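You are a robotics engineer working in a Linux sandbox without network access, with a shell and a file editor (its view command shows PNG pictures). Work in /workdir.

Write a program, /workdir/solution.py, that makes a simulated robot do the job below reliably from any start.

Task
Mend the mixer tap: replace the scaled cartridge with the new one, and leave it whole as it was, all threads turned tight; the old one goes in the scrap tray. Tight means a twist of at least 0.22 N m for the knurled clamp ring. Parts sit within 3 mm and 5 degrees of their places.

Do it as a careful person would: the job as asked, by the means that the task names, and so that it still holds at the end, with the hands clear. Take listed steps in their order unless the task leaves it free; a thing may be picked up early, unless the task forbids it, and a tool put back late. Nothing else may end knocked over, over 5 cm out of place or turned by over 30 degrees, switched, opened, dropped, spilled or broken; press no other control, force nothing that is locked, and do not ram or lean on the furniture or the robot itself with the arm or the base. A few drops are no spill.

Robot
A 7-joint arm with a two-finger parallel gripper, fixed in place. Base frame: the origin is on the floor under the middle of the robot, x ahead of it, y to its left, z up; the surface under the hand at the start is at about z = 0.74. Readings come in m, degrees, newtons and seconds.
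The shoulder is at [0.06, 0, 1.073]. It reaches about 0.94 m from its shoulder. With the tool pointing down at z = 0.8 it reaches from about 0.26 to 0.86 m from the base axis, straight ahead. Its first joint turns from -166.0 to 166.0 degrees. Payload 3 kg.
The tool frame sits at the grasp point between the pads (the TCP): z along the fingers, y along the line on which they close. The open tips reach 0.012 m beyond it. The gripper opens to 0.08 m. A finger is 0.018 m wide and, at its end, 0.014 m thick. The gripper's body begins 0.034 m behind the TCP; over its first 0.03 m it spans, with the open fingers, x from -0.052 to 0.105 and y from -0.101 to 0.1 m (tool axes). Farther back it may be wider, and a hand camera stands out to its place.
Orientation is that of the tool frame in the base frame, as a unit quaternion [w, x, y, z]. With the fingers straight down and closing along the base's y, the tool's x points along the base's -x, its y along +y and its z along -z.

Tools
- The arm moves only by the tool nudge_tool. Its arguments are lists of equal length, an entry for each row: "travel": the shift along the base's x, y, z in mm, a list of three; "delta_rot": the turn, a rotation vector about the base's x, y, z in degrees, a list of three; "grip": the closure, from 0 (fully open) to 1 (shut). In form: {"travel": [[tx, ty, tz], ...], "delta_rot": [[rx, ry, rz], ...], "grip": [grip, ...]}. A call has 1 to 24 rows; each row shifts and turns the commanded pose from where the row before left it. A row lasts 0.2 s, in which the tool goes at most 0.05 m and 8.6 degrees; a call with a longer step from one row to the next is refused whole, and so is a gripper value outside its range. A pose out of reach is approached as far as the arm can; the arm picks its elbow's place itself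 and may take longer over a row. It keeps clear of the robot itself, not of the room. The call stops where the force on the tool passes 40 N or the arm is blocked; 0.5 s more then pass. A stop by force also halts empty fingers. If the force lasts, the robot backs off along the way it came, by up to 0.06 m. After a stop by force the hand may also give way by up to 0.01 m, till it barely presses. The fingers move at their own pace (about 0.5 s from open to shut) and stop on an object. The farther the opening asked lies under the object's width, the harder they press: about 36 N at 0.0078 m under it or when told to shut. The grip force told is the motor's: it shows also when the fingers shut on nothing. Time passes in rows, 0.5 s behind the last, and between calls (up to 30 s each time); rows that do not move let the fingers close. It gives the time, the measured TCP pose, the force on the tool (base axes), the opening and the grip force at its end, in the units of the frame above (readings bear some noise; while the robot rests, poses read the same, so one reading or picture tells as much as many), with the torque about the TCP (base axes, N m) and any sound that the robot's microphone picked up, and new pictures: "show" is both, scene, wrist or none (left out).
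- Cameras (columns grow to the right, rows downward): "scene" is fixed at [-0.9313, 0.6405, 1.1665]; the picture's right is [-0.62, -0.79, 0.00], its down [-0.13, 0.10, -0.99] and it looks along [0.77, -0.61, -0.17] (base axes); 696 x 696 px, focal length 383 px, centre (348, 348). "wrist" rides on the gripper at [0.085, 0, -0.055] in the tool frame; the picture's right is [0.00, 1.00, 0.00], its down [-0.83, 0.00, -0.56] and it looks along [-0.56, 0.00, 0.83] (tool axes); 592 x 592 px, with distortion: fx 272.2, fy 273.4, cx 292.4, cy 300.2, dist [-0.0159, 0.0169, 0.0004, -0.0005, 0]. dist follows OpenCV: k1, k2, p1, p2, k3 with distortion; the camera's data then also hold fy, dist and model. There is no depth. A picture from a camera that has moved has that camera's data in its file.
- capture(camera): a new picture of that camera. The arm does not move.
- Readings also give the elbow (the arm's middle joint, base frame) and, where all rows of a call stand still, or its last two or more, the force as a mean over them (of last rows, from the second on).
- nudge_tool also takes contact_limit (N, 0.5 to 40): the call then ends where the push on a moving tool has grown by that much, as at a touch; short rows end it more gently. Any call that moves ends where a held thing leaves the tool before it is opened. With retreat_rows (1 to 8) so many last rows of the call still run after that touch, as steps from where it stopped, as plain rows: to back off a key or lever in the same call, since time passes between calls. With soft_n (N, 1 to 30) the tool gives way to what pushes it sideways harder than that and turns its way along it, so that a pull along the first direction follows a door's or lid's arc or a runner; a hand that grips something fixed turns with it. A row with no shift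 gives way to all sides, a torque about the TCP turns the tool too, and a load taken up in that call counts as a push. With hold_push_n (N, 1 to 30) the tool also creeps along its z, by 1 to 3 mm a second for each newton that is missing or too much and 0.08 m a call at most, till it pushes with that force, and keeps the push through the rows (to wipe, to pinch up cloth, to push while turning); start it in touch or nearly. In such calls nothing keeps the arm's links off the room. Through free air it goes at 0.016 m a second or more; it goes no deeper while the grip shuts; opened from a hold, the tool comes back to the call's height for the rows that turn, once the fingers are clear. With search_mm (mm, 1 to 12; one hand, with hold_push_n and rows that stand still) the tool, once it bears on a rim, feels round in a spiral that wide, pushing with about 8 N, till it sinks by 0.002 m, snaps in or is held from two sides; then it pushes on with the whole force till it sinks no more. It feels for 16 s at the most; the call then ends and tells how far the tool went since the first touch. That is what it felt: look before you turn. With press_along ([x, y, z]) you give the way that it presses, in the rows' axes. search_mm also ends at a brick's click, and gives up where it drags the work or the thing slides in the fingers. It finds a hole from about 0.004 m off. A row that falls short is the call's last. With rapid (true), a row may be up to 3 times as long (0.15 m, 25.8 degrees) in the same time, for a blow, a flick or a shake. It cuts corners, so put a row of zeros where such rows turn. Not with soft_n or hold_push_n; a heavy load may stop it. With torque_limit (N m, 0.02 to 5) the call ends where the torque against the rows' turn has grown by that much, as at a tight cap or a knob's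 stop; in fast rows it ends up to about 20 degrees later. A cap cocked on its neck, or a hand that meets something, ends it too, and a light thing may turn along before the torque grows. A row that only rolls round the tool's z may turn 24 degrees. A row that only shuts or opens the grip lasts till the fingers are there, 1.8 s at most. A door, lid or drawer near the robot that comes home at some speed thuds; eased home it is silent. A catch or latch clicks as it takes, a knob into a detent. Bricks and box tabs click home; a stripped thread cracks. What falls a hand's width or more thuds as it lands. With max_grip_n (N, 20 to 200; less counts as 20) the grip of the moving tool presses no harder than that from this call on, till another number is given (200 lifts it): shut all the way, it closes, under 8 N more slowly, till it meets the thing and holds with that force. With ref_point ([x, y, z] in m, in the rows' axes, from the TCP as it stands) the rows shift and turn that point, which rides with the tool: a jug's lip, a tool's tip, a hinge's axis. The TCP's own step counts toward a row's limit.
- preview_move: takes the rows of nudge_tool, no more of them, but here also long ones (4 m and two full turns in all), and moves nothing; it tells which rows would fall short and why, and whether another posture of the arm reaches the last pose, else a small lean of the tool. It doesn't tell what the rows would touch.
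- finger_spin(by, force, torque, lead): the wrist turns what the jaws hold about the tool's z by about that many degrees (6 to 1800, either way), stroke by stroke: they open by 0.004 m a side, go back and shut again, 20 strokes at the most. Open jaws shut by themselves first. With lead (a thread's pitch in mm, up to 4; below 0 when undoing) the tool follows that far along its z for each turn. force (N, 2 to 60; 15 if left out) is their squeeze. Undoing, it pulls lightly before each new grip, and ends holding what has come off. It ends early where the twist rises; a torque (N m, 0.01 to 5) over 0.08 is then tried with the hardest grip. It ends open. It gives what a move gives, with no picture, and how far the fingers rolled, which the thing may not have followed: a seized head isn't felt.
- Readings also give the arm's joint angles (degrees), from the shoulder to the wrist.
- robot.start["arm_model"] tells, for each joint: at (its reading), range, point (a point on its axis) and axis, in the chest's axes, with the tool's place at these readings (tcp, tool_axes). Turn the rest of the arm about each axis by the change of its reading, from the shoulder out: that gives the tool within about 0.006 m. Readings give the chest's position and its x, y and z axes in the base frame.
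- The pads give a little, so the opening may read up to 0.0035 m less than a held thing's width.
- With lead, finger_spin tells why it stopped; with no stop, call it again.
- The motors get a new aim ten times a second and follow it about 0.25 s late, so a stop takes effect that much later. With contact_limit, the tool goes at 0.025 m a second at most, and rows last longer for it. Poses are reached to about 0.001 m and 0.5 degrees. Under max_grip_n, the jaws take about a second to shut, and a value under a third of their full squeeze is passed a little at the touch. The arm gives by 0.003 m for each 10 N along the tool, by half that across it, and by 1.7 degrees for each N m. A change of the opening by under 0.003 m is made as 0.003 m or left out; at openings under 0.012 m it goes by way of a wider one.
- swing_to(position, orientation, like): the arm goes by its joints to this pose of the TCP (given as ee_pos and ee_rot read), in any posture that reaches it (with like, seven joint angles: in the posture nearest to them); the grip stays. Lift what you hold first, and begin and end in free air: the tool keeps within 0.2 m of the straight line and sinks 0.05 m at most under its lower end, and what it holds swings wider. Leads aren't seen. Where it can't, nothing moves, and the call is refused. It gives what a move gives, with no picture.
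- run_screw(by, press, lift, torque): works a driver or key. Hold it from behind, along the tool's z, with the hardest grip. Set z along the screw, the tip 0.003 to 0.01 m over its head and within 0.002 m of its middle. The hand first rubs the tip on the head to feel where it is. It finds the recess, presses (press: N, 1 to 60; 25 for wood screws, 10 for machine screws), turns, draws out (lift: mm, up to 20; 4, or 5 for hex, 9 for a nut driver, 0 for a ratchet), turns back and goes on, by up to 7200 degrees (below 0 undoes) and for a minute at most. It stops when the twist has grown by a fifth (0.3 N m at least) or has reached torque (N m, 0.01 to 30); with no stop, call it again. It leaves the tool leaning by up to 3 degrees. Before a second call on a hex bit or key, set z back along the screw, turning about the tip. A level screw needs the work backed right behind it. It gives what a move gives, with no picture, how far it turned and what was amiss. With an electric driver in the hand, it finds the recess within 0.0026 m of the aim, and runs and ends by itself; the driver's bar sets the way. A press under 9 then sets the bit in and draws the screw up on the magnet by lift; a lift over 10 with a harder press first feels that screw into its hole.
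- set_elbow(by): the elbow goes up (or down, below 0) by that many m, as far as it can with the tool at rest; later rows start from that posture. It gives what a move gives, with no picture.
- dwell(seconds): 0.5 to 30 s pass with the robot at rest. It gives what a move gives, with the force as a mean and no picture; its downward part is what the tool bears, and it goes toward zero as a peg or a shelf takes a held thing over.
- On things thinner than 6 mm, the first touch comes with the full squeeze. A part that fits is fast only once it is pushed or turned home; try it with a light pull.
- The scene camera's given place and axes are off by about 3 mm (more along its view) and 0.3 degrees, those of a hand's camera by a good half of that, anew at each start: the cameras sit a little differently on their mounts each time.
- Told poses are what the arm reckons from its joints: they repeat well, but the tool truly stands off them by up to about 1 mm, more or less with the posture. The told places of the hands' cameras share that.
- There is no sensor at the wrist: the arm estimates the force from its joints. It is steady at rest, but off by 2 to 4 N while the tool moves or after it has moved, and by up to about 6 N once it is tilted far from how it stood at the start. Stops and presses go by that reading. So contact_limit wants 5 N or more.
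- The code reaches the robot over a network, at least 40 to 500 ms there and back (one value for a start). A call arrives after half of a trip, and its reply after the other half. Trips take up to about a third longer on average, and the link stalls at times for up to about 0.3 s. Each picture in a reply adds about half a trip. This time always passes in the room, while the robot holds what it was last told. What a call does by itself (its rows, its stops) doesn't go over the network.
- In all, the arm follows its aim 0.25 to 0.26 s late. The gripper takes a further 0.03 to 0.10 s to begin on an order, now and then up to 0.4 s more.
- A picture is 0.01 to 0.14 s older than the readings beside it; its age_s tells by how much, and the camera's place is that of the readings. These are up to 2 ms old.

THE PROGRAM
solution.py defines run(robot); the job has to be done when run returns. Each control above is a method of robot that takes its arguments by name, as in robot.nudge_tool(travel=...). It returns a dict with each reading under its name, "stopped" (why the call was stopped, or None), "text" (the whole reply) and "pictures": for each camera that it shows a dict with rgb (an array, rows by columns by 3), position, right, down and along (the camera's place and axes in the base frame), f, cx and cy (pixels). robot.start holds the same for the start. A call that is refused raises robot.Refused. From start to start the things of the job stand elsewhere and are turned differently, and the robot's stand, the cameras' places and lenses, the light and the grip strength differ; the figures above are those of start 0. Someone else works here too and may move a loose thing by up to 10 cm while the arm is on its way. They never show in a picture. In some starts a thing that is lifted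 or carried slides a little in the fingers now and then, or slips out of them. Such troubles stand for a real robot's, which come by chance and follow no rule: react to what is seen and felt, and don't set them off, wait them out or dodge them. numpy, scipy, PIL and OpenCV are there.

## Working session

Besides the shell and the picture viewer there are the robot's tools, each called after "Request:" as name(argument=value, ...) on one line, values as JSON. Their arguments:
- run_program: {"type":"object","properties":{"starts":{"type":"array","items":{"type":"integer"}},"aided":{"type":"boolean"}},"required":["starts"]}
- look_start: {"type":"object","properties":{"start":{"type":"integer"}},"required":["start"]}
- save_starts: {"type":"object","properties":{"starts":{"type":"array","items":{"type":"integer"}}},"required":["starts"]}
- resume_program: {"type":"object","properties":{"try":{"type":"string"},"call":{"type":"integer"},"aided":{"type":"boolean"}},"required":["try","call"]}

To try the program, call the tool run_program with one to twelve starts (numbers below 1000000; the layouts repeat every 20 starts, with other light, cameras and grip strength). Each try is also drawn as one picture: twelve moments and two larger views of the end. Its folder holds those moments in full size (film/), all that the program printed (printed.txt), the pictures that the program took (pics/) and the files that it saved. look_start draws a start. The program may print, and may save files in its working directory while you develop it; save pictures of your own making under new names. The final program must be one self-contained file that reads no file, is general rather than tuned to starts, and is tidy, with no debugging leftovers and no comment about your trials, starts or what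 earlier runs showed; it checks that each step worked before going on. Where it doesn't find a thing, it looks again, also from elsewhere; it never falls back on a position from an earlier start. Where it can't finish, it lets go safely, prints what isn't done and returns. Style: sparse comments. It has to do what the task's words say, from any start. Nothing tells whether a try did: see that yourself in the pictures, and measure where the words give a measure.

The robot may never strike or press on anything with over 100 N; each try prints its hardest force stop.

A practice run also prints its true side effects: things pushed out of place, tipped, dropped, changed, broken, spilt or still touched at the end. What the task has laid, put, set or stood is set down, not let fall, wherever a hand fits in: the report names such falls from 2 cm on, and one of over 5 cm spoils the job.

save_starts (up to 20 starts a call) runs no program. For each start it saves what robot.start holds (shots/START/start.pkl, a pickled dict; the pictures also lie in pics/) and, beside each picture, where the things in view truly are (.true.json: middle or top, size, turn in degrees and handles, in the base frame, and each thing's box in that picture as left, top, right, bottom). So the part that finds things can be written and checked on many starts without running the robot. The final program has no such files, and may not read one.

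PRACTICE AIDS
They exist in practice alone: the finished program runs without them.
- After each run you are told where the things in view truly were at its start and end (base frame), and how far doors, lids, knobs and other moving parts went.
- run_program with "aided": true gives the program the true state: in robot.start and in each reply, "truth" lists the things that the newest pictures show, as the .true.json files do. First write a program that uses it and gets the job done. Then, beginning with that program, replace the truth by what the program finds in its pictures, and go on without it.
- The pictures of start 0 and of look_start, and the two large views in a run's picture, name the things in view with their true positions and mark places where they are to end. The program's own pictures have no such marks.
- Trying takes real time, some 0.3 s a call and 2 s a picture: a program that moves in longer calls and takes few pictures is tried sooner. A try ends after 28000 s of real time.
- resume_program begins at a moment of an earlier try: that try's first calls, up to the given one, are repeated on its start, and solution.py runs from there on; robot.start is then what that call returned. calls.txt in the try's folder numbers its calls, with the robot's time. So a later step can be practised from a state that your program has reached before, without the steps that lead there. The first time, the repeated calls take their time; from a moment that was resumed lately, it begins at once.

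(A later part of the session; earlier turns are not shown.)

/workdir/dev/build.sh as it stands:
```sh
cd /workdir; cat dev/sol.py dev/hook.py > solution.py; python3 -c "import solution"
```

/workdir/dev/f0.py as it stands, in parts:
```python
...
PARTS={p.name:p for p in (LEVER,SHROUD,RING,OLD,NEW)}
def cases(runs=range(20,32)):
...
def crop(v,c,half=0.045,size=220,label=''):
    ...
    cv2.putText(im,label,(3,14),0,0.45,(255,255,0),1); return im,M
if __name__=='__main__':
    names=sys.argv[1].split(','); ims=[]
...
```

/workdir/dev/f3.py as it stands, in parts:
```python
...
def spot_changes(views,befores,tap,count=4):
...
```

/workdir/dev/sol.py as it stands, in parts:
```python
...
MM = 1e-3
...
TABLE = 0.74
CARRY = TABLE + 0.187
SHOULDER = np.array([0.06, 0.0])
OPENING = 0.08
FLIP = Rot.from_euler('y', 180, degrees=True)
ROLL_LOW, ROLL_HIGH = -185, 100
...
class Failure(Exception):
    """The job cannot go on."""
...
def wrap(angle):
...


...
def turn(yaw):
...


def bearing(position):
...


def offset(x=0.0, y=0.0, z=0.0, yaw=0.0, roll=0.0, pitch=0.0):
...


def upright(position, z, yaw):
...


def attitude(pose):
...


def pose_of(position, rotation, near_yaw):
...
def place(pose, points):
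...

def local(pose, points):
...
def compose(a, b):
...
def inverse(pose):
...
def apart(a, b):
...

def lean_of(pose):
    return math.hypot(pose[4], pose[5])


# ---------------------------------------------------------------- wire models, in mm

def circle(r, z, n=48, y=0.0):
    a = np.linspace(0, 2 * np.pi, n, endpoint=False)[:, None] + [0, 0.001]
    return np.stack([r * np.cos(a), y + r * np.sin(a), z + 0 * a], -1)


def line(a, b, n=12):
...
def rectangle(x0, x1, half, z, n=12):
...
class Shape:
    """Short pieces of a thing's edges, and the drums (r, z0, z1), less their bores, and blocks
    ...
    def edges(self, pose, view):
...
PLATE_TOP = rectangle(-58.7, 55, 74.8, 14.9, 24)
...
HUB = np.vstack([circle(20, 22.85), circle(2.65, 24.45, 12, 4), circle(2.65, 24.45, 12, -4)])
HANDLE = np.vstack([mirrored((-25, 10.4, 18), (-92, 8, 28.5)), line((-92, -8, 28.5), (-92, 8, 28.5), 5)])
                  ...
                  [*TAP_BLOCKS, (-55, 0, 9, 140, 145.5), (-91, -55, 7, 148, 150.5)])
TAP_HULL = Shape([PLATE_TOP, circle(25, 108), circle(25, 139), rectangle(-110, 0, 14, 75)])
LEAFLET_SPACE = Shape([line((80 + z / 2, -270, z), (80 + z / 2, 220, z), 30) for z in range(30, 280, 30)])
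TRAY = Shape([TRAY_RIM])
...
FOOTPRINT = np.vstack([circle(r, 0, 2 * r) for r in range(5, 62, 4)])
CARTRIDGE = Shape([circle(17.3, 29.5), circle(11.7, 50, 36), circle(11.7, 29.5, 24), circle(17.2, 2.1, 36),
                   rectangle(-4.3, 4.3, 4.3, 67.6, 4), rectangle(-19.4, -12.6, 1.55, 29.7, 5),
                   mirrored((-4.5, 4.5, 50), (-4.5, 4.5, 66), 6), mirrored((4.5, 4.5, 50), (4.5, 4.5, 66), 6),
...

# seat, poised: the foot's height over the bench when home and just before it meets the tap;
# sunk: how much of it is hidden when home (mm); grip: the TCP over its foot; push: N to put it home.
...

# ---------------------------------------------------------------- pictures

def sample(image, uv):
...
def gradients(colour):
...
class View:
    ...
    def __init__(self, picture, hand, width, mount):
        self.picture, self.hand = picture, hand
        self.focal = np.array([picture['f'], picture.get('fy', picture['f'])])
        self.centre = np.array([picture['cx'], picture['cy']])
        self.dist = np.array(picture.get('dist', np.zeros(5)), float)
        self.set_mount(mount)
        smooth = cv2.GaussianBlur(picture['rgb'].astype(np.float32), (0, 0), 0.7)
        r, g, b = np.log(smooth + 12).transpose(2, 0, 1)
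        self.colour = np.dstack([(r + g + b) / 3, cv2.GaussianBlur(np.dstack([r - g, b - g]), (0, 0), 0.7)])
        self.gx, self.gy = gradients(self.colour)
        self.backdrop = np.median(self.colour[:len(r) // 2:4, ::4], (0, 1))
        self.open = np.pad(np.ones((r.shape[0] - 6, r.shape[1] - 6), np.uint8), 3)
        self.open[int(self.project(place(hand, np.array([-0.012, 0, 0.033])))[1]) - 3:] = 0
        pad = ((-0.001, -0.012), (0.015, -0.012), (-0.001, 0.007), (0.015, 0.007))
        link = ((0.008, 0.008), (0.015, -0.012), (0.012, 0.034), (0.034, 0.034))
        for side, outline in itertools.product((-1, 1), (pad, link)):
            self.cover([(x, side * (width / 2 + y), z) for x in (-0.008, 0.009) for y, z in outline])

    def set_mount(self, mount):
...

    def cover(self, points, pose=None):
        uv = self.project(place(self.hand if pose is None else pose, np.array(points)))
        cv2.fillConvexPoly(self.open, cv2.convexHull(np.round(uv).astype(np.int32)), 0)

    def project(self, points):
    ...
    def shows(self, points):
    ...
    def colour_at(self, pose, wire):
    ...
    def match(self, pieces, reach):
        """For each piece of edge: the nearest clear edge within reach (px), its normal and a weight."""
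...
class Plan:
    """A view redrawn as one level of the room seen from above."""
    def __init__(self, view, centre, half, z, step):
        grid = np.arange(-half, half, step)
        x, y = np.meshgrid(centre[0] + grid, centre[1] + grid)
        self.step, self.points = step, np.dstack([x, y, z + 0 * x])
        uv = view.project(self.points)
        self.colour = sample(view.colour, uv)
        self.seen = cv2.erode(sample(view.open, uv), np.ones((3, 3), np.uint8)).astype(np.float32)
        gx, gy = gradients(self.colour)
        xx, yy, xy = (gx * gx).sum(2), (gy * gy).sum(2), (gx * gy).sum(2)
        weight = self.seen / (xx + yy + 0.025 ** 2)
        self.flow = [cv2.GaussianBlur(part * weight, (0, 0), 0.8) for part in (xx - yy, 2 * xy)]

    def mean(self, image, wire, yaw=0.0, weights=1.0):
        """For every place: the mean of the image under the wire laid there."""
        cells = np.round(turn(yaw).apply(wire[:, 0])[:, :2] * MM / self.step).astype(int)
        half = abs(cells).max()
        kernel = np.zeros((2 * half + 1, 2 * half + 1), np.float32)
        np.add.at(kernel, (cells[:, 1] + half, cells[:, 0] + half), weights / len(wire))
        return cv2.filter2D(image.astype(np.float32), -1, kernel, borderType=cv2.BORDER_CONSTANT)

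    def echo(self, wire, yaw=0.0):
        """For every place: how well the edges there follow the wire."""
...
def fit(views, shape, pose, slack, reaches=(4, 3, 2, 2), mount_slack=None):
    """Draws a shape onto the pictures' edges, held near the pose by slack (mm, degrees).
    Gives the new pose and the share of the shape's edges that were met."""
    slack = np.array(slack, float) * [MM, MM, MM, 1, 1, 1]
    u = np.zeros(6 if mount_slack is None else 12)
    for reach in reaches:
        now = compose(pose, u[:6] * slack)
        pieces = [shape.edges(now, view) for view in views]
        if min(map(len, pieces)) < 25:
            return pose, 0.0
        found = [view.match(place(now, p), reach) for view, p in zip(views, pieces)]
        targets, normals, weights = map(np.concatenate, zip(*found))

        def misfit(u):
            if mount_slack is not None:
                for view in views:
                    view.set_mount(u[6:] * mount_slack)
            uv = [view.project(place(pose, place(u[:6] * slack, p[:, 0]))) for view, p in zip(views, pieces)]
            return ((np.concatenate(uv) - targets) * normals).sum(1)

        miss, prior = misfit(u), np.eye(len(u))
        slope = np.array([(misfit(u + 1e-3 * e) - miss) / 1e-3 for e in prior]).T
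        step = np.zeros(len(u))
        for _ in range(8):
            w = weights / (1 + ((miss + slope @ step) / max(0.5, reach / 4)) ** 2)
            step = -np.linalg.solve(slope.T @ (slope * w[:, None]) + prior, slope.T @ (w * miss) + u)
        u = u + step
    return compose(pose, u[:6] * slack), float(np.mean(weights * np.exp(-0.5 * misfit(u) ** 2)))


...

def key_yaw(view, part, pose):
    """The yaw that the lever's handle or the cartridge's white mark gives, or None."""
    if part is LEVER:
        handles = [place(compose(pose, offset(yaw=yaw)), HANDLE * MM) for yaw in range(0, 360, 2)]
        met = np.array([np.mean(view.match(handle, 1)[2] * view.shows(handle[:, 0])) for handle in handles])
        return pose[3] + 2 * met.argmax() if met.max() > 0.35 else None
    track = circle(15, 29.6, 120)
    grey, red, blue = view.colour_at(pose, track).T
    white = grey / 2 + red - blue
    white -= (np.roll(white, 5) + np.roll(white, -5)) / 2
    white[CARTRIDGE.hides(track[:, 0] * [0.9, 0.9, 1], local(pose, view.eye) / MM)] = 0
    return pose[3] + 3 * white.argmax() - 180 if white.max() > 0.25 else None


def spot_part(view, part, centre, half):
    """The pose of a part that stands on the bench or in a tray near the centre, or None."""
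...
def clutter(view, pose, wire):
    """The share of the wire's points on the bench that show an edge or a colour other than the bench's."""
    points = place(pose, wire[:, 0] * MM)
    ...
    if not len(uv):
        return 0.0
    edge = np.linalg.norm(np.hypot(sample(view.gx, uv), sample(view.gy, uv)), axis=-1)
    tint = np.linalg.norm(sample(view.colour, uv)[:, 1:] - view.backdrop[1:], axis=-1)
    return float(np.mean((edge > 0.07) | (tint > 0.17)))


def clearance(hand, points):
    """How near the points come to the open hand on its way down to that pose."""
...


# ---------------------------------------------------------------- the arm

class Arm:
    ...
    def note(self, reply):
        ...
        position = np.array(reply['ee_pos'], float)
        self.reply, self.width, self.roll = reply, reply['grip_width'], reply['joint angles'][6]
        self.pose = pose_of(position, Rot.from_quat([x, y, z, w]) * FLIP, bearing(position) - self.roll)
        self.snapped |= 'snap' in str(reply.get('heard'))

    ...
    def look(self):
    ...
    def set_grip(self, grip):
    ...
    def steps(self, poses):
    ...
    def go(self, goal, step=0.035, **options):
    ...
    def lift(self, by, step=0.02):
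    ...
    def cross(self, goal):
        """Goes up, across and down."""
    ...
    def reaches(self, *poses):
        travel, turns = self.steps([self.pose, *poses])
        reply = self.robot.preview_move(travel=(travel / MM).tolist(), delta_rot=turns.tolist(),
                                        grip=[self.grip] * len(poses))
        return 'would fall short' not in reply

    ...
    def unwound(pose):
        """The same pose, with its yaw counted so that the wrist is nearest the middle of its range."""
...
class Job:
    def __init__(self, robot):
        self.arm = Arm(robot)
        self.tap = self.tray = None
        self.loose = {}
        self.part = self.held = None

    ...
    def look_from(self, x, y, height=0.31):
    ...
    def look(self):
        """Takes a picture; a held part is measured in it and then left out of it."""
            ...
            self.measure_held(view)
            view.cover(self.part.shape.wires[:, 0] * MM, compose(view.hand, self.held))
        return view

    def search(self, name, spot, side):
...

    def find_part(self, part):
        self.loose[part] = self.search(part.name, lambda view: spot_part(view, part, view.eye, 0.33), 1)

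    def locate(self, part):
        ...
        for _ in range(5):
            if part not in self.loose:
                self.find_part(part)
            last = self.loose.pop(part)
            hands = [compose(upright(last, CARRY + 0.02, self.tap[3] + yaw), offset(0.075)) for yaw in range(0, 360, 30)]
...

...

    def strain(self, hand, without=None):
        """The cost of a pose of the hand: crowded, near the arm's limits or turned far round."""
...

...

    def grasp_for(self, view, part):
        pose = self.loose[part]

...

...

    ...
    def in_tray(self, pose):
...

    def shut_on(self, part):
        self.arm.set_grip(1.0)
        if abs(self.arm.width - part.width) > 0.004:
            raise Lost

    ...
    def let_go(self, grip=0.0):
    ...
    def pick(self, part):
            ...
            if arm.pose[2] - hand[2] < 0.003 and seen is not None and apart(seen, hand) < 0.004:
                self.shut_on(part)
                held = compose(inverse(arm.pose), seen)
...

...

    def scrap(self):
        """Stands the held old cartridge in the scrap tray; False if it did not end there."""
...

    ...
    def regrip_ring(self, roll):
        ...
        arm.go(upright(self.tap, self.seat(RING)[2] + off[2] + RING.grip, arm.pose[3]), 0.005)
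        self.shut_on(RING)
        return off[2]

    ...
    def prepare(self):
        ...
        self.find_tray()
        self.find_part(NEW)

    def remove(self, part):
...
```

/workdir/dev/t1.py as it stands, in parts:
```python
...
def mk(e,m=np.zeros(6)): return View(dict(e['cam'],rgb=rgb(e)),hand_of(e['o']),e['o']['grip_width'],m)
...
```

View /tmp/a.png

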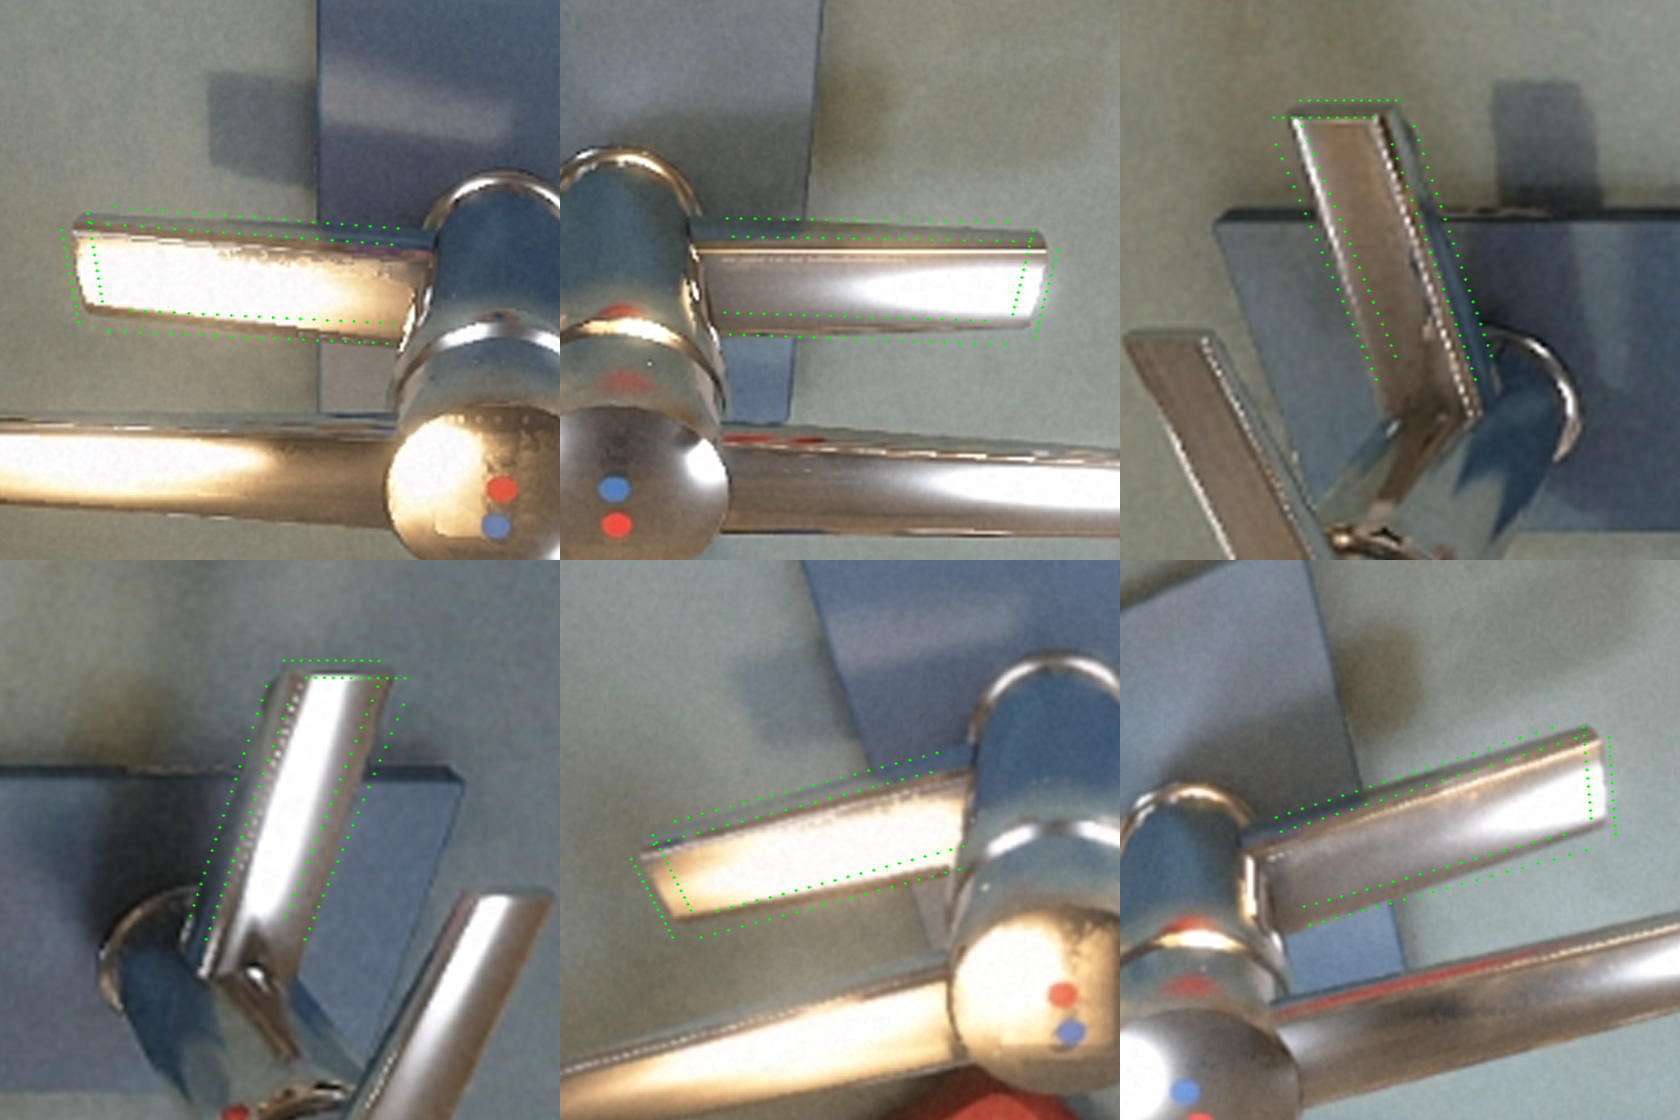

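```bash
cd /workdir; python3 - <<'E'
s=open('dev/sol.py').read()
def rep(old,new,n=1):
    global s
    assert s.count(old)==n,(old,s.count(old))
    s=s.replace(old,new)
def between(a,b,new):
    global s
    i=s.index(a); j=s.index(b,i); s=s[:i]+new+s[j:]

# ---- poses
rep('''def lean_of(pose):
    return math.hypot(pose[4], pose[5])
''','''def lean_of(pose):
    return math.hypot(pose[4], pose[5])


def axis_of(pose):
    return attitude(pose).apply(Z)


def alike(a, b, degrees):
    return (attitude(a) * attitude(b).inv()).magnitude() < math.radians(degrees)
''')

# ---- models
rep('''TAP_HULL = Shape([PLATE_TOP, circle(25, 108), circle(25, 139), rectangle(-110, 0, 14, 75)])
''','''COLUMN = Shape([circle(25, z, 24) for z in range(18, 109, 10)])
CROWN = Shape([circle(25, z, 24) for z in (118, 128, 139)])
SPOUT = Shape([rectangle(-108, -20, 14, z, 16) for z in (48, 60, 73)])
PLATE = Shape([rectangle(-58 + d, 55 - d, 75 - d, 15, 20) for d in range(0, 40, 9)])
''')
between("# seat, poised:","# ---------------------------------------------------------------- pictures",'''# A part in any attitude. core: its edges that are the same all round its axis; holds: heights on
# that axis, each with the width there (mm); blueness: the range of its colour.
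Body = namedtuple('Body', 'core length holds blueness')
LEVER_BODY = Body(Shape([circle(20, 22.85), circle(21.6, 0), circle(5, 0, 16)], [(21.6, 0.3, 6), (20, 0.3, 22.8)]),
                  24, ((4, 43), (12, 43), (19, 43)), (-0.4, 0.15))
SHROUD_BODY = Body(Shape([circle(22.5, 16), circle(9.7, 19, 36), circle(9.7, 16, 36), circle(23.9, 0), circle(21.3, 0)],
                         [(23.6, 0, 5), (22.5, 0, 15.5), (16, 15, 19)], bores=[(21.3, -1, 16.2), (9.7, 0, 20)]),
                   19, ((1, 46.5), (8, 46.5), (16, 46.5)), (-0.4, 0.15))
RING_BODY = Body(Shape([circle(20.45, 18), circle(12.3, 18.85, 36), circle(20.7, 6.7), circle(19, 0.8),
                        circle(13.2, 0.7, 36)], outlined=[(19, 1, 7), (20.4, 7, 18)], bores=[(12.7, -1, 20)]),
                 19, ((2, 40), (11, 41), (18, 41)), (-3, -0.3))
CARTRIDGE_BODY = Body(Shape(CARTRIDGE_RIMS, outlined=[*CARTRIDGE.outlined, (5.4, 50, 68)]),
                      68, ((17, 35.5), (47, 24)), (0.12, 3))

# seat, poised: the foot's height over the bench when home and just before it meets the tap;
# sunk: how much of it is hidden when home (mm); grip: the TCP over its foot; push: N to put it home.
Part = namedtuple('Part', 'name shape body seat poised sunk grip width keyed push')
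LEVER = Part('lever', Shape([HUB, HANDLE, circle(21.6, 0.3, 32), rectangle(-4.6, 4.6, 4.6, 0, 5)],
                            [(21.6, 0, 6), (20, 0, 22.8)], [(-55, 0, 9, 12, 17.5), (-91, -55, 7, 20, 22.5)]),
             LEVER_BODY, 0.128, 0.143, -1, 0.015, 0.043, True, 28)
SHROUD = Part('shroud', Shape([circle(22.5, 16.05), circle(9.7, 19.05, 36), circle(23.9, -0.15)],
                              [(23.6, 0, 5), (22.5, 0, 15.5)]),
              SHROUD_BODY, 0.108, 0.124, 5, 0.0145, 0.0465, False, 26)
RING = Part('clamp ring', Shape([circle(20.2, 18.45), circle(12.7, 18.85, 36), circle(20.7, 7.15), circle(19.3, 0.3)],
                                [(19.3, 0, 8), (20.2, 8, 18.4)]),
            RING_BODY, 0.101, 0.125, 12, 0.021, 0.041, False, 0)
NEW = Part('new cartridge', CARTRIDGE, CARTRIDGE_BODY, 0.071, 0.112, 40, 0.051, 0.024, True, 12)
OLD = NEW._replace(name='old cartridge', body=CARTRIDGE_BODY._replace(blueness=(-0.6, 0.05)))


''')
rep('''CARTRIDGE = Shape([circle(17.3, 29.5), circle(11.7, 50, 36), circle(11.7, 29.5, 24), circle(17.2, 2.1, 36),
                   rectangle(''','''CARTRIDGE_RIMS = [circle(17.3, 29.5), circle(11.7, 50, 36), circle(11.7, 29.5, 24), circle(17.2, 2.1, 36)]
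CARTRIDGE = Shape([*CARTRIDGE_RIMS, rectangle(''')

# ---- pictures
rep('''        self.gx, self.gy = gradients(self.colour)
        self.backdrop''','''        self.gx, self.gy = gradients(self.colour)
        self.edginess = np.linalg.norm(np.hypot(self.gx, self.gy), axis=-1)
        self.backdrop''')
rep('''            self.cover([(x, side * (width / 2 + y), z) for x in (-0.008, 0.009) for y, z in outline])
''','''            finger = [(x, side * (width / 2 + y), z) for x in (-0.008, 0.009) for y, z in outline]
            self.cover(place(hand, np.array(finger)))
''')
rep('''    def cover(self, points, pose=None):
        uv = self.project(place(self.hand if pose is None else pose, np.array(points)))
        cv2.fillConvexPoly(self.open, cv2.convexHull(np.round(uv).astype(np.int32)), 0)
''','''    def cover(self, points, rim=1):
        if len(points):
            hull = cv2.convexHull(np.round(self.project(points)).astype(np.int32))
            cv2.polylines(cv2.fillConvexPoly(self.open, hull, 0), [hull], True, 0, rim)
''')
rep("view.cover(self.part.shape.wires[:, 0] * MM, compose(view.hand, self.held))","view.cover(self.part.shape.points(compose(view.hand, self.held)))")
rep('''        self.step, self.points = step, np.dstack([x, y, z + 0 * x])
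''','''        self.eye, self.step, self.points = view.eye, step, np.dstack([x, y, z + 0 * x])
''')
rep('''    def mean(self, image, wire, yaw=0.0, weights=1.0):''','''    def flatten(self, points):
        """Where the points appear on this level."""
        return self.eye + (points - self.eye) * (self.points[0, 0, 2] - self.eye[2]) / (points[..., 2:] - self.eye[2])

    def mean(self, image, wire, yaw=0.0, weights=1.0):''')
rep("half = abs(cells).max()","half = abs(cells).max(initial=0)")
rep("weights / len(wire))","weights / max(len(wire), 1))")
rep('''        pieces = [shape.edges(now, view) for view in views]
        if min(map(len, pieces)) < 25:
            return pose, 0.0
        found = [view.match(place(now, p), reach) for view, p in zip(views, pieces)]
''','''        seen = [(view, pieces) for view in views for pieces in [shape.edges(now, view)] if len(pieces) >= 25]
        if not seen:
            return pose, 0.0
        found = [view.match(place(now, pieces), reach) for view, pieces in seen]
''')
rep("uv = [view.project(place(pose, place(u[:6] * slack, p[:, 0]))) for view, p in zip(views, pieces)]",
    "uv = [view.project(place(pose, place(u[:6] * slack, pieces[:, 0]))) for view, pieces in seen]")

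# ---- finding
rep('''        handles = [place(compose(pose, offset(yaw=yaw)), HANDLE * MM) for yaw in range(0, 360, 2)]
        met = np.array([np.mean(view.match(handle, 1)[2] * view.shows(handle[:, 0])) for handle in handles])
        return''','''        met = handle_met(view, pose, 1)
        return''')
rep('''def key_yaw(view, part, pose):''','''def handle_met(view, hub, reach):
    """The share of the handle's edges that are met, for every second degree round the lever's hub."""
    handles = [place(compose(hub, offset(yaw=yaw)), HANDLE * MM) for yaw in range(0, 360, 2)]
    return np.array([np.mean(view.match(handle, reach)[2] * view.shows(handle[:, 0])) for handle in handles])


def key_yaw(view, part, pose):''')
rep('''    edge = np.linalg.norm(np.hypot(sample(view.gx, uv), sample(view.gy, uv)), axis=-1)
''','')
rep("(edge > 0.07) |","(sample(view.edginess, uv) > 0.07) |")
between("def clearance(hand, points):","# ---------------------------------------------------------------- the arm",'''def spot_changes(views, earlier, tap):
    """The places on the bench, the plate or the spout that show the most new edges."""
    grid = np.mgrid[-0.28:0.17:0.005, -0.45:0.45:0.005, 0.015:0.1:0.02].reshape(3, -1).T
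    x, y, z = grid.T
    places = place(tap, grid[(z < 0.02) | (abs(y) < 0.02) & (abs(x + 0.065) < 0.045) & (z > 0.07)])
    maps, found = [], []
    for view, before in zip(views, earlier):
        fresh = np.clip(25 * (view.edginess - 1.3 * cv2.dilate(before.edginess, np.ones((5, 5)))) - 0.5, 0, 1)
        maps.append((np.sqrt(cv2.GaussianBlur(fresh * view.open, (0, 0), 9)), view.project(places)))
    for _ in range(4):
        best = sum(sample(fresh, uv) for fresh, uv in maps).argmax()
        found.append(places[best])
        for fresh, uv in maps:
            cv2.circle(fresh, tuple(uv[best].astype(int).tolist()), 32, 0.0, -1)
    return found


def rough_poses(views, body, centre, span):
    """The likeliest poses of a body near the centre, over all directions of its axis."""
    places = centre + np.mgrid[-span:span:0.002, -span:span:0.002, -0.024:0.025:0.002].reshape(3, -1).T
    places = places[places[:, 2] > TABLE + 0.005]
    plans = [Plan(view, centre, span + 0.055, centre[2], 1.2 * MM) for view in views]
    cells = [(plan.flatten(places) - plan.points[0, 0])[:, :2] / plan.step for plan in plans]
    ranked, count = [], 300
    for k in np.arange(count) + 0.5:
        lean = math.degrees(math.acos(1 - 2 * k / count)) * turn(137.508 * k).apply(X)
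        pose = compose(np.r_[centre, 0, lean[:2]], offset(z=-body.length / 2 * MM))
        wires = [plan.flatten(place(pose, body.core.edges(pose, view))) - centre for plan, view in zip(plans, views)]
        score = sum(sample(plan.echo(wire / MM), uv) for plan, wire, uv in zip(plans, wires, cells))
        ranked.append((score.max(), pose + offset(*(places[score.argmax()] - centre))))
    poses = []
    for _, pose in sorted(ranked, key=lambda entry: -entry[0]):
        if all(axis_of(pose) @ axis_of(other) < 0.95 for other in poses):
            poses.append(pose)
            if len(poses) == 8:
                return poses


def spot_fallen(views, part, centre):
    """The pose of a part that lies near the centre in any attitude, and the share of its edges that were met."""
    body, results = part.body, [(None, 0.0)]
    poses = rough_poses(views, body, centre, 0.08 if part is LEVER else 0.034)
    for seed in poses + [compose(pose, offset(z=body.length * MM, roll=179)) for pose in poses[:3]]:
        pose, support = fit(views, body.core, seed, (3, 3, 3, 0, 6, 6), (4, 3, 3, 2, 2))
        if part is LEVER:
            yaw = 2 * sum(handle_met(view, pose, 2) for view in views).argmax()
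            pose, support = fit(views, part.shape, compose(pose, offset(yaw=yaw)), (3, 3, 3, 5, 6, 6))
        inside = circle(16, 10)
        blueness = np.median([np.median(view.colour_at(pose, inside)[:, 2]) for view in views])
        if body.blueness[0] < blueness < body.blueness[1]:
            results.append((pose, support))
    return max(results, key=lambda result: result[1])


# ---------------------------------------------------------------- room for the hand

def clearance(hand, points, opening=OPENING, inner=-1.0):
    """How near the points come to the hand on its way in along the fingers; inner is the half width
    that is left free between them."""
    x, y, z = local(hand, points).T
    body = [np.maximum(-0.108 - x, x - 0.053), abs(y) - 0.102, 0.034 - z]
    outer = opening / 2 + 0.015 + 0.65 * np.maximum(z - 0.005, 0)
    fingers = [abs(x) - 0.0095, np.maximum(abs(y) - outer, inner - abs(y)), -0.0125 - z]
    gaps = np.array([body, fingers])
    return (np.linalg.norm(np.maximum(gaps, 0), axis=1) + np.minimum(gaps.max(1), 0)).min()


def hand_corners(opening):
    corners = [(0.052, 0.101, 0.044), (-0.098, 0.05, 0.048), (-0.105, 0.05, 0.06), (-0.04, 0.101, 0.042),
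               (0.009, opening / 2 + 0.014, -0.0125), (-0.009, opening / 2 + 0.014, -0.0125)]
    return np.vstack([corners, corners * np.array([1, -1, 1])])


def opening_for(width):
    return min(width + 0.012, OPENING)


def grasps(body, pose):
    """Poses of the hand across or along a body's axis, each with the width that it closes on."""
    holds = [(offset(z=z * MM, yaw=yaw), width) for z, width in body.holds for yaw in range(0, 360, 15)]
    holds += [(offset(z=body.length / 2 * MM, roll=roll), body.length) for roll in (-90, 90)]
    for (hold, width), pitch in itertools.product(holds, range(-178, 180, 5)):
        hand = compose(pose, compose(hold, offset(pitch=pitch)))
        if lean_of(hand) < 62:
            for back in (0, 0.005):
                yield compose(hand, offset(z=back)), width * MM


LEANS = [offset(roll=roll, pitch=pitch) for roll in range(-50, 51, 5) for pitch in range(-50, 67, 2)
         if math.hypot(roll, pitch) < 67]
UPS = np.array([local(lean, Z) for lean in LEANS])


def best_release(part, held, width):
    """The hand, over a spot at the origin, that leaves a held part upright or else on its side; and its cost."""
    tilt = np.degrees(np.arccos(np.clip(UPS @ axis_of(held), -1, 1)))
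    foot = (UPS @ part.shape.points(held).T).min(1)
    fall = np.maximum(foot - (UPS @ hand_corners(opening_for(width)).T).min(1) + 0.0015, 0)
    rights_itself = tilt < math.degrees(math.atan2(part.body.holds[0][1], part.body.length)) - 12
    cost = np.where(rights_itself, tilt, 100 + 2 * abs(tilt - 90)) + 2500 * fall + 10 * (1 - UPS[:, 2])
    best = cost.argmin()
    hand = LEANS[best] + offset(z=fall[best] - foot[best])
    x, y, _ = attitude(compose(hand, held)).apply(X)
    return compose(offset(yaw=-math.degrees(math.atan2(y, x))), hand), cost[best]


''')

# ---- arm
rep('''        self.reply, self.width, self.roll = reply, reply['grip_width'], reply['joint angles'][6]
        self.pose = pose_of(position, Rot.from_quat([x, y, z, w]) * FLIP, bearing(position) - self.roll)
''','''        forearm, bend, self.roll = reply['joint angles'][4:]
        self.reply, self.width = reply, reply['grip_width']
        near_yaw = bearing(position) - self.roll - forearm * math.cos(math.radians(bend))
        self.pose = pose_of(position, Rot.from_quat([x, y, z, w]) * FLIP, near_yaw)
''')
rep('''        travel, turns = self.steps([self.pose, *poses])
''','''        travel, turns = self.steps([*np.linspace(self.pose, self.unwound(poses[0]), 5), *poses[1:]])
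''')
rep("grip=[self.grip] * len(poses))","grip=[self.grip] * len(travel))")

# ---- job
rep('''        self.tap = self.tray = None
''','''        self.tap = self.tray = self.first_views = None
''')
rep('''    def find_part(self, part):
        self.loose[part] = self.search(part.name, lambda view: spot_part(view, part, view.eye, 0.33), 1)
''','''    def find_spare(self):
        self.loose[NEW] = self.search(NEW.name, lambda view: spot_part(view, NEW, view.eye, 0.33), 1)

    def overview(self):
        return [self.look_from(-0.11, y) for y in (0.15, -0.15)]

    def survey(self, part, centre):
        """Looks at a place from four sides for the part, in any attitude."""
        views = []
        for roll in (90, 0, -90, -180):
            hand = compose(upright(centre, max(CARRY + 0.01, centre[2] + 0.1), bearing(centre) - roll), offset(-0.06))
            self.arm.cross(min((hand + offset(z=rise) for rise in (0, 0.05, 0.1)), key=self.strain))
            views.append(self.arm.look())
            for solid in (COLUMN, SPOUT):
                points = solid.points(self.tap)
                views[-1].cover(points[points[:, 2] > centre[2] + 0.02])
        return spot_fallen(views, part, centre)

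    def find_fallen(self, part, near=None):
        def places():
            if near is not None:
                yield near
            views = self.overview()
            for view, (shape, pose) in itertools.product(views, self.things(part)):
                if shape not in (PLATE, SPOUT, COLUMN, LEAFLET_SPACE, TRAY):
                    view.cover(shape.points(pose), 24)
            changes = spot_changes(views, self.first_views, self.tap)
            yield from [changes[0], place(self.tap, 0.125 * Z), *changes[1:]]

        best, least = None, 0.44
        for centre in places():
            pose, support = self.survey(part, centre)
            if support > 0.54:
                return pose
            if support > least:
                best, least = pose, support
        if best is None:
            raise Failure(f'the {part.name} was not found')
        return best
''')
rep('''            if part not in self.loose:
                self.find_part(part)
''','''            if part not in self.loose:
                self.retrieve(part)
''')
between("    def strain(self, hand, without=None):","    def grasp_for(self",'''    def things(self, without=None):
        fixed = [(shape, self.tap) for shape in (PLATE, SPOUT, COLUMN, CROWN, LEAFLET_SPACE)] + [(TRAY, self.tray)]
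        return fixed + [(part.shape, pose) for part, pose in self.loose.items() if part is not without]

    def awkwardness(self, hand):
        """The cost of a pose near the arm's limits or turned far round."""
        roll, reach = bearing(hand) - Arm.unwound(hand)[3], apart(place(hand, 0.21 * Z), SHOULDER)
        return (max(ROLL_LOW - roll, roll - ROLL_HIGH, 0) / 4 + 200 * max(reach - 0.76, 0)
                + abs(wrap(hand[3] - self.tap[3])) / 400)

    def strain(self, hand, without=None):
        """The cost of a pose of the open hand, crowding included."""
        points = np.vstack([shape.points(pose) for shape, pose in self.things(without)])
        return 400 * max(0.025 - clearance(hand, points), 0) + self.awkwardness(hand)

    def free_spots(self, view, part, hands, yaws):
        """Places on the bench with room for the part and for these hands over it, the best first."""
        footprint = np.vstack([FOOTPRINT, *[HANDLE * [1.1, k, 0] for k in (0.7, 1.4, 2.1, 2.8) if part is LEVER]])

        def cost(spot):
            crowding = sum(max(0.13 - apart(spot, other), 0) for other in self.loose.values())
            return (30 * clutter(view, spot, footprint) + sum(self.strain(compose(spot, hand)) for hand in hands)
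                    + 40 * crowding + 4 * abs(apart(spot, self.tap) - 0.23))

        return sorted((compose(self.tap, offset(x, y, yaw=yaw)) for x in (-0.21, -0.19, -0.16)
                       for y in np.arange(-0.25, 0.26, 0.025) for yaw in yaws), key=cost)

    def free_spot(self, part):
        return self.free_spots(self.look_from(-0.17, 0), part, [offset(z=part.grip)], (0, -60, 60))[0]

    def reachable(self, hands, tried):
        """The first of these poses that the arm can come down to; poses like those tried in vain are passed over."""
        tried = list(tried)
        for hand in hands:
            if not any(apart(hand, other) < 0.04 and alike(hand, other, 12) for other in tried):
                near = compose(hand, offset(z=0.04))
                if self.arm.reaches(near + offset(z=max(CARRY - near[2], 0)), near, hand):
                    return hand
                tried.append(hand)
                if len(tried) > 60:
                    break
        raise Failure('no grasp is within reach')

    def grasp_fallen(self, part, pose, tried):
        """The grasp that has room and lets the part be turned farthest upright, and the width it closes on."""
        crowned = apart(pose, self.tap) < 0.035 and pose[2] > TABLE + 0.08
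        points = np.vstack([shape.points(at) for shape, at in self.things(part) if not (crowned and shape is CROWN)])
        own, ranked = part.shape.points(pose), []
        for hand, width in grasps(part.body, pose):
            opening = opening_for(width)
            if (place(hand, hand_corners(opening))[:, 2].min() < TABLE + 0.0015
                    or clearance(hand, own, opening, width / 2 + 0.004) < 0.001):
                continue
            way_in = [compose(hand, offset(z=0.04)) + offset(z=rise) for rise in (0.02, 0.05, 0.09)]
            room = min(clearance(step, points, opening) for step in [hand, *way_in])
            held = compose(inverse(hand), pose)
            shallow = -place(held, part.body.length / 2 * MM * Z)[2]
            cost = (best_release(part, held, width)[1] + 25000 * max(0.005 - room, 0) + 500 * max(0.02 - room, 0)
                    + 10 * self.awkwardness(hand) + 300 * shallow + lean_of(hand) * (1 if crowned else 0.1))
            ranked.append((cost, hand, width))
        ranked.sort(key=lambda entry: entry[0])
        chosen = self.reachable([hand for _, hand, _ in ranked], tried)
        return next((hand, width) for _, hand, width in ranked if hand is chosen)

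''')
rep('''    def shut_on(self, part):
        self.arm.set_grip(1.0)
        if abs(self.arm.width - part.width) > 0.004:
''','''    def shut_on(self, width):
        self.arm.set_grip(1.0)
        if abs(self.arm.width - width) > 0.004:
''')
rep("self.shut_on(part)","self.shut_on(part.width)",2)
rep("self.shut_on(RING)","self.shut_on(RING.width)")
rep('''    def scrap(self):''','''    def turn_over(self, part, pose, tried):
        """Takes a fallen part to a free spot, turning it towards upright; gives where it was left."""
        arm, bench = self.arm, self.look_from(-0.17, 0)
        hand, width = self.grasp_fallen(part, pose, tried)
        tried.append(hand)
        near, ajar = compose(hand, offset(z=0.04)), 1 - opening_for(width) / OPENING
        arm.grip = ajar
        try:
            arm.cross(near)
            arm.go(hand, 0.004, contact_limit=10)
            if np.linalg.norm(arm.pose[:3] - hand[:3]) > 0.004:
                raise Lost
            self.shut_on(width)
        except Lost:
            arm.set_grip(ajar)
            arm.go(near, 0.01)
            raise
        self.part, self.held = part, compose(inverse(arm.pose), pose)
        arm.go(near, 0.006)
        arm.lift(max(CARRY - arm.pose[2], 0.01))
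        view = arm.look()
        seen, support = fit([view], part.body.core, compose(view.hand, self.held), (2, 2, 2, 0, 3, 3), (8, 6, 4, 3, 2))
        if support > 0.45:
            self.held = compose(inverse(view.hand), seen)
        release = best_release(part, self.held, width)[0]
        next_hand = release * [1, 1, 1, 1, -1, -1] if lean_of(compose(release, self.held)) > 60 else offset(z=part.grip)
        spots = self.free_spots(bench, part, [release, next_hand], range(0, 360, 30))
        hand = self.reachable([compose(spot, release) for spot in spots], [])
        arm.cross(hand + offset(z=0.02))
        arm.go(hand + offset(z=-0.002), 0.002, contact_limit=6)
        middle = place(compose(arm.pose, self.held), part.body.length / 2 * MM * Z)
        self.let_go(ajar)
        arm.go(compose(arm.pose, offset(z=0.04)), 0.005)
        tried.clear()
        return middle

    def retrieve(self, part):
        """Finds a part that has fallen and stands it where it can be picked up; the old cartridge may stay in its tray."""
        near, tried = None, []
        self.loose.pop(part, None)
        for _ in range(9):
            self.arm.grip = 0.0
            pose = self.find_fallen(part, near)
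            near = place(pose, part.body.length / 2 * MM * Z)
            standing = lean_of(pose) < 6 and pose[2] < TABLE + 0.007
            if standing:
                pose = upright(pose, pose[2], pose[3])
            yaws = range(-40, 41, 10) if part is LEVER else range(0, 360, 10)
            hands = [compose(pose, offset(z=part.grip, yaw=yaw)) for yaw in yaws]
            if standing and min(map(self.strain, hands)) < 3 or part is OLD and self.in_tray(near):
                self.loose[part] = pose
                return
            try:
                near = self.turn_over(part, pose, tried)
            except Lost:
                near = None if self.part else near
                self.let_go(self.arm.grip if self.part is None else 0.0)
                self.arm.lift(max(CARRY - self.arm.pose[2], 0.01))
        raise Failure(f'the {part.name} could not be stood up again')

    def scrap(self):''')
rep('''        self.find_part(NEW)
''','''        self.find_spare()
        self.first_views = self.overview()
''')
open('dev/sol.py','w').write(s)
E
cd dev; cat > f4.py <<'E'
from f0 import *
import sol
def covered(c,centre):
    views=[mk(e,c['mount']) for e in c['close']]
    for v in views:
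        for solid in (COLUMN,SPOUT):
            p=solid.points(c['tap']); v.cover(p[p[:,2]>centre[2]+0.02])
    return views
def overlay(v,shape,pose,c,half,label):
    im,M=crop(v,c,half,220,label)
    for u in v.project(place(pose,shape.edges(pose,v))[:,0]): cv2.circle(im,tuple(np.round((M@np.r_[u,1])*16).astype(int).tolist()),10,(0,255,0),-1,cv2.LINE_AA,4)
    return im
if __name__=='__main__':
    R={}; f0=sol.fit; LOG=[]
    def fit2(views,shape,*a,**k):
        r=f0(views,shape,*a,**k); LOG.append((shape,r)); return r
    sol.fit=fit2
    for c in cases(range(int(sys.argv[1]),int(sys.argv[2]))):
        part=c['part']; ctr=np.array(c['t']['centre'])
        over=[mk(e,c['mount']) for e in c['over']]; bef=[mk(e,c['mount']) for e in c['ref']]
        for v in over:
            v.cover(CROWN.points(c['tap']),24)
            for p in PARTS.values():
                if (c['s'],p.name) in R: v.cover(p.shape.points(R[c['s'],p.name]),24)
        centre=spot_changes(over,bef,c['tap'])[0]
        if ctr[2]>0.85: centre=place(c['tap'],0.125*Z)
        views=covered(c,centre); t0=time.time(); LOG.clear()
        q,sup=spot_fallen(views,part,centre)
        if q is None: print(c['s'],part.name,'NONE'); continue
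        R[c['s'],part.name]=q
        other=sorted([r for sh,r in LOG if (part is not LEVER or sh is part.shape) and axis_of(r[0])@axis_of(q)<0.9],key=lambda r:-r[1])
        m=place(q,np.array([-35*(part is LEVER),0,15 if part is LEVER else part.body.length/2])*MM)
        bl=np.median([np.median(v.colour_at(q,circle(16,10))[:,2]) for v in views])
        txt='%d %-13s cand %-14s true %3d got %3.0f err %-20s sup %.2f next %.2f blue %.2f %.0fs'%(c['s'],part.name,np.round((centre-ctr)*1000).astype(int),c['t']['tilt'],lean_of(q),np.round((m-ctr)*1000,1),sup,other[0][1],bl,time.time()-t0)
        if len(sys.argv)>3: txt+=' cross '+' '.join('%s %.2f'%(p.name[:3],spot_fallen(views,p,centre)[1]) for p in (LEVER,SHROUD,RING,OLD) if p is not part)
        print(txt,flush=True)
    pickle.dump(R,open(f'/tmp/R{sys.argv[1]}.pkl','wb'))
E
export OMP_NUM_THREADS=1; (timeout 560 python3 f4.py 20 26 > /tmp/o1 2>&1 & timeout 560 python3 f4.py 26 32 > /tmp/o2 2>&1; wait); cat /tmp/o1 /tmp/o2
```

```text
20 lever         cand [-20   7   0]  true   0 got   1 err [ 0.4 -0.3  0.9]     sup 0.68 next 0.41 blue -0.06 16s
20 shroud        cand [4 8 6]        true 180 got 179 err [ 0.6 -1.   0.6]     sup 0.63 next 0.40 blue -0.11 5s
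20 clamp ring    cand [3 0 5]        true   0 got   1 err [ 0.6 -0.9  0.7]     sup 0.86 next 0.61 blue -0.66 5s
20 old cartridge cand [ -1 -20  -3]  true  90 got  92 err [ 1.8 -1.2  0.1]     sup 0.59 next 0.46 blue -0.19 4s
20 new cartridge cand [  9   3 -19]  true   0 got   1 err [ 1.2 -1.   0.6]     sup 0.71 next 0.50 blue 0.27 4s
21 lever         cand [17 27  1]     true   0 got   0 err [ 0.8 -1.1  0.5]     sup 0.70 next 0.40 blue -0.08 15s
21 shroud        cand [-9 -4 -4]     true 137 got 135 err [ 0.9 -1.   0.3]     sup 0.60 next 0.45 blue -0.11 5s
21 clamp ring    cand [ 6  3 -5]     true  78 got  80 err [ 0.3 -0.8  0.5]     sup 0.71 next 0.59 blue -0.72 5s
21 old cartridge cand [22 11 -2]     true  90 got  93 err [ 1.9 -0.6  0.2]     sup 0.61 next 0.42 blue -0.19 5s
21 new cartridge cand [  7   6 -18]  true   0 got   1 err [0.7 0.  0.4]        sup 0.73 next 0.53 blue 0.26 5s
22 lever         cand [10 14  0]     true   0 got   1 err [-0.3 -0.4  0.4]     sup 0.76 next 0.45 blue -0.05 16s
22 shroud        cand [ 2 -6  6]     true   0 got   1 err [0.2 0.1 1.3]        sup 0.75 next 0.45 blue -0.09 4s
22 clamp ring    cand [20 -6 -4]     true  38 got  36 err [0.5 0.6 0.1]        sup 0.81 next 0.62 blue -0.73 5s
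22 old cartridge cand [-13  -9 -20]  true  90 got  92 err [ 0.5 -0.1 -1.1]     sup 0.66 next 0.36 blue -0.21 4s
22 new cartridge cand [-10  -4  -2]  true  90 got  93 err [-0.6 -0.6  0.8]     sup 0.70 next 0.41 blue 0.37 5s
23 lever         cand [-25  13  -2]  true  90 got  93 err [ 0.3 -0.8 -1.3]     sup 0.49 next 0.37 blue -0.07 15s
23 shroud        cand [2 1 6]        true 180 got 178 err [ 0.2 -1.6  0.9]     sup 0.64 next 0.45 blue -0.07 5s
23 clamp ring    cand [ 2 -1  5]     true   0 got   1 err [-0.5 -1.2  0.2]     sup 0.85 next 0.61 blue -0.62 5s
23 new cartridge cand [-2  1 -2]     true  90 got  94 err [-0.1 -2.6  0.5]     sup 0.67 next 0.33 blue 0.35 5s
24 lever         cand [-6 17  0]     true   0 got   1 err [ 0.8 -0.6  0.2]     sup 0.72 next 0.41 blue -0.03 15s
24 shroud        cand [8 3 6]        true   0 got   0 err [ 1.  -0.4  0.8]     sup 0.65 next 0.38 blue -0.14 5s
24 clamp ring    cand [ 5 -4  6]     true 180 got 180 err [1.8 0.2 1.8]        sup 0.78 next 0.76 blue -0.73 5s
24 old cartridge cand [-19   8  -2]  true  90 got  93 err [0.9 0.  1.4]        sup 0.63 next 0.46 blue -0.16 5s
24 new cartridge cand [-35  13 -15]  true  88 got  92 err [1.2 0.2 0.9]        sup 0.61 next 0.35 blue 0.41 5s
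25 lever         cand [31  0 -1]     true  51 got  51 err [-1.5  0.2 -0. ]     sup 0.55 next 0.45 blue -0.11 15s
25 shroud        cand [-11  10  -5]  true 139 got 140 err [-1.4 -0.1  0.2]     sup 0.59 next 0.48 blue -0.09 4s
25 clamp ring    cand [ 7  0 -6]     true  90 got  92 err [-1.3 -0.2 -0.6]     sup 0.67 next 0.52 blue -0.68 5s
25 old cartridge cand [ 12 -16  -4]  true  90 got  93 err [-0.6 -0.1  0.2]     sup 0.61 next 0.41 blue -0.19 5s
25 new cartridge cand [-7 -1 -2]     true  90 got  92 err [-1.  -0.1 -0.1]     sup 0.66 next 0.33 blue 0.36 5s
26 lever         cand [11 -5  3]     true 177 got 174 err [-1.1  0.8  1. ]     sup 0.63 next 0.44 blue -0.10 15s
26 shroud        cand [-10   6  -4]  true 143 got 144 err [-1.8  0.5  0.5]     sup 0.63 next 0.47 blue -0.06 5s
26 clamp ring    cand [  9   6 -11]  true   0 got   1 err [-1.3  0.4  0. ]     sup 0.82 next 0.61 blue -0.58 5s
26 old cartridge cand [-19 -10  -2]  true  90 got  92 err [-1.6  1.2  1.2]     sup 0.61 next 0.45 blue -0.21 5s
26 new cartridge cand [-3 -4 -2]     true  90 got  93 err [-0.6 -0.7  0.7]     sup 0.64 next 0.38 blue 0.37 4s
27 lever         cand [-18  -8   2]  true  23 got  22 err [0.1 0.4 1.1]        sup 0.74 next 0.48 blue -0.14 16s
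27 shroud        cand [  7   8 -10]  true   0 got   1 err [0.3 0.2 1.3]        sup 0.78 next 0.40 blue -0.10 5s
27 old cartridge cand [  2 -23  -3]  true  90 got  92 err [ 1.5 -0.1  0.6]     sup 0.60 next 0.44 blue -0.24 5s
27 new cartridge cand [-1  1 -3]     true  90 got  92 err [ 0.   0.3 -0.1]     sup 0.67 next 0.35 blue 0.37 5s
28 lever         cand [-1  2  3]     true 177 got 175 err [-0.1 -0.9  1.5]     sup 0.68 next 0.42 blue -0.00 15s
28 shroud        cand [8 9 6]        true 180 got 179 err [ 0.4 -0.5  0.5]     sup 0.63 next 0.39 blue -0.06 5s
28 clamp ring    cand [ 1  0 -6]     true  90 got  92 err [-0.3 -0.5  0.1]     sup 0.75 next 0.58 blue -0.71 4s
28 old cartridge cand [ 8  0 -3]     true  18 got  19 err [1.1 1.  0.6]        sup 0.57 next 0.37 blue -0.23 6s
29 lever         cand [21 -1 -4]     true 173 got 171 err [-0.1 -0.6  0.3]     sup 0.61 next 0.43 blue -0.14 16s
29 shroud        cand [-10   7   6]  true 180 got 179 err [-0.6 -0.8 -0.4]     sup 0.63 next 0.42 blue -0.12 5s
29 clamp ring    cand [12 -7 -1]     true  21 got  20 err [-0.9 -0.8 -1.5]     sup 0.76 next 0.56 blue -0.82 5s
29 old cartridge cand [-19 -16  -5]  true  87 got  91 err [-0.7 -1.2 -1.9]     sup 0.57 next 0.37 blue -0.24 5s
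29 new cartridge cand [-8 -8 -2]     true  90 got  93 err [-0.6 -1.5 -0.2]     sup 0.65 next 0.41 blue 0.34 5s
30 lever         cand [ 6 28  0]     true   0 got   1 err [ 0.5  0.7 -1.4]     sup 0.65 next 0.39 blue -0.03 15s
30 shroud        cand [ 1 11  6]     true 180 got 179 err [ 1.1  0.7 -0.8]     sup 0.59 next 0.45 blue -0.10 5s
30 clamp ring    cand [-8  4  5]     true   0 got   1 err [ 0.9  0.8 -0.6]     sup 0.74 next 0.57 blue -0.65 4s
30 old cartridge cand [22 10 -2]     true  90 got  93 err [-0.2  0.9  0.7]     sup 0.57 next 0.44 blue -0.21 5s
30 new cartridge cand [-19  -3  -2]  true  90 got  92 err [ 0.1  0.9 -0.4]     sup 0.58 next 0.39 blue 0.38 5s
31 lever         cand [ -2 -23   4]  true  26 got  27 err [-0.2 -0.4  0.8]     sup 0.77 next 0.47 blue -0.13 15s
31 shroud        cand [ -2 -15   6]  true 180 got 179 err [ 0.4 -0.5  0.5]     sup 0.69 next 0.45 blue -0.08 5s
31 clamp ring    cand [ 3 -4  5]     true   0 got   1 err [ 0.6 -0.1  0.2]     sup 0.83 next 0.62 blue -0.62 5s
31 old cartridge cand [-27  -5  -3]  true  90 got  91 err [ 1.2  0.5 -1. ]     sup 0.64 next 0.46 blue -0.22 5s
31 new cartridge cand [-22   0  -2]  true  90 got  92 err [0.7 0.5 0.5]        sup 0.69 next 0.35 blue 0.36 5s
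```

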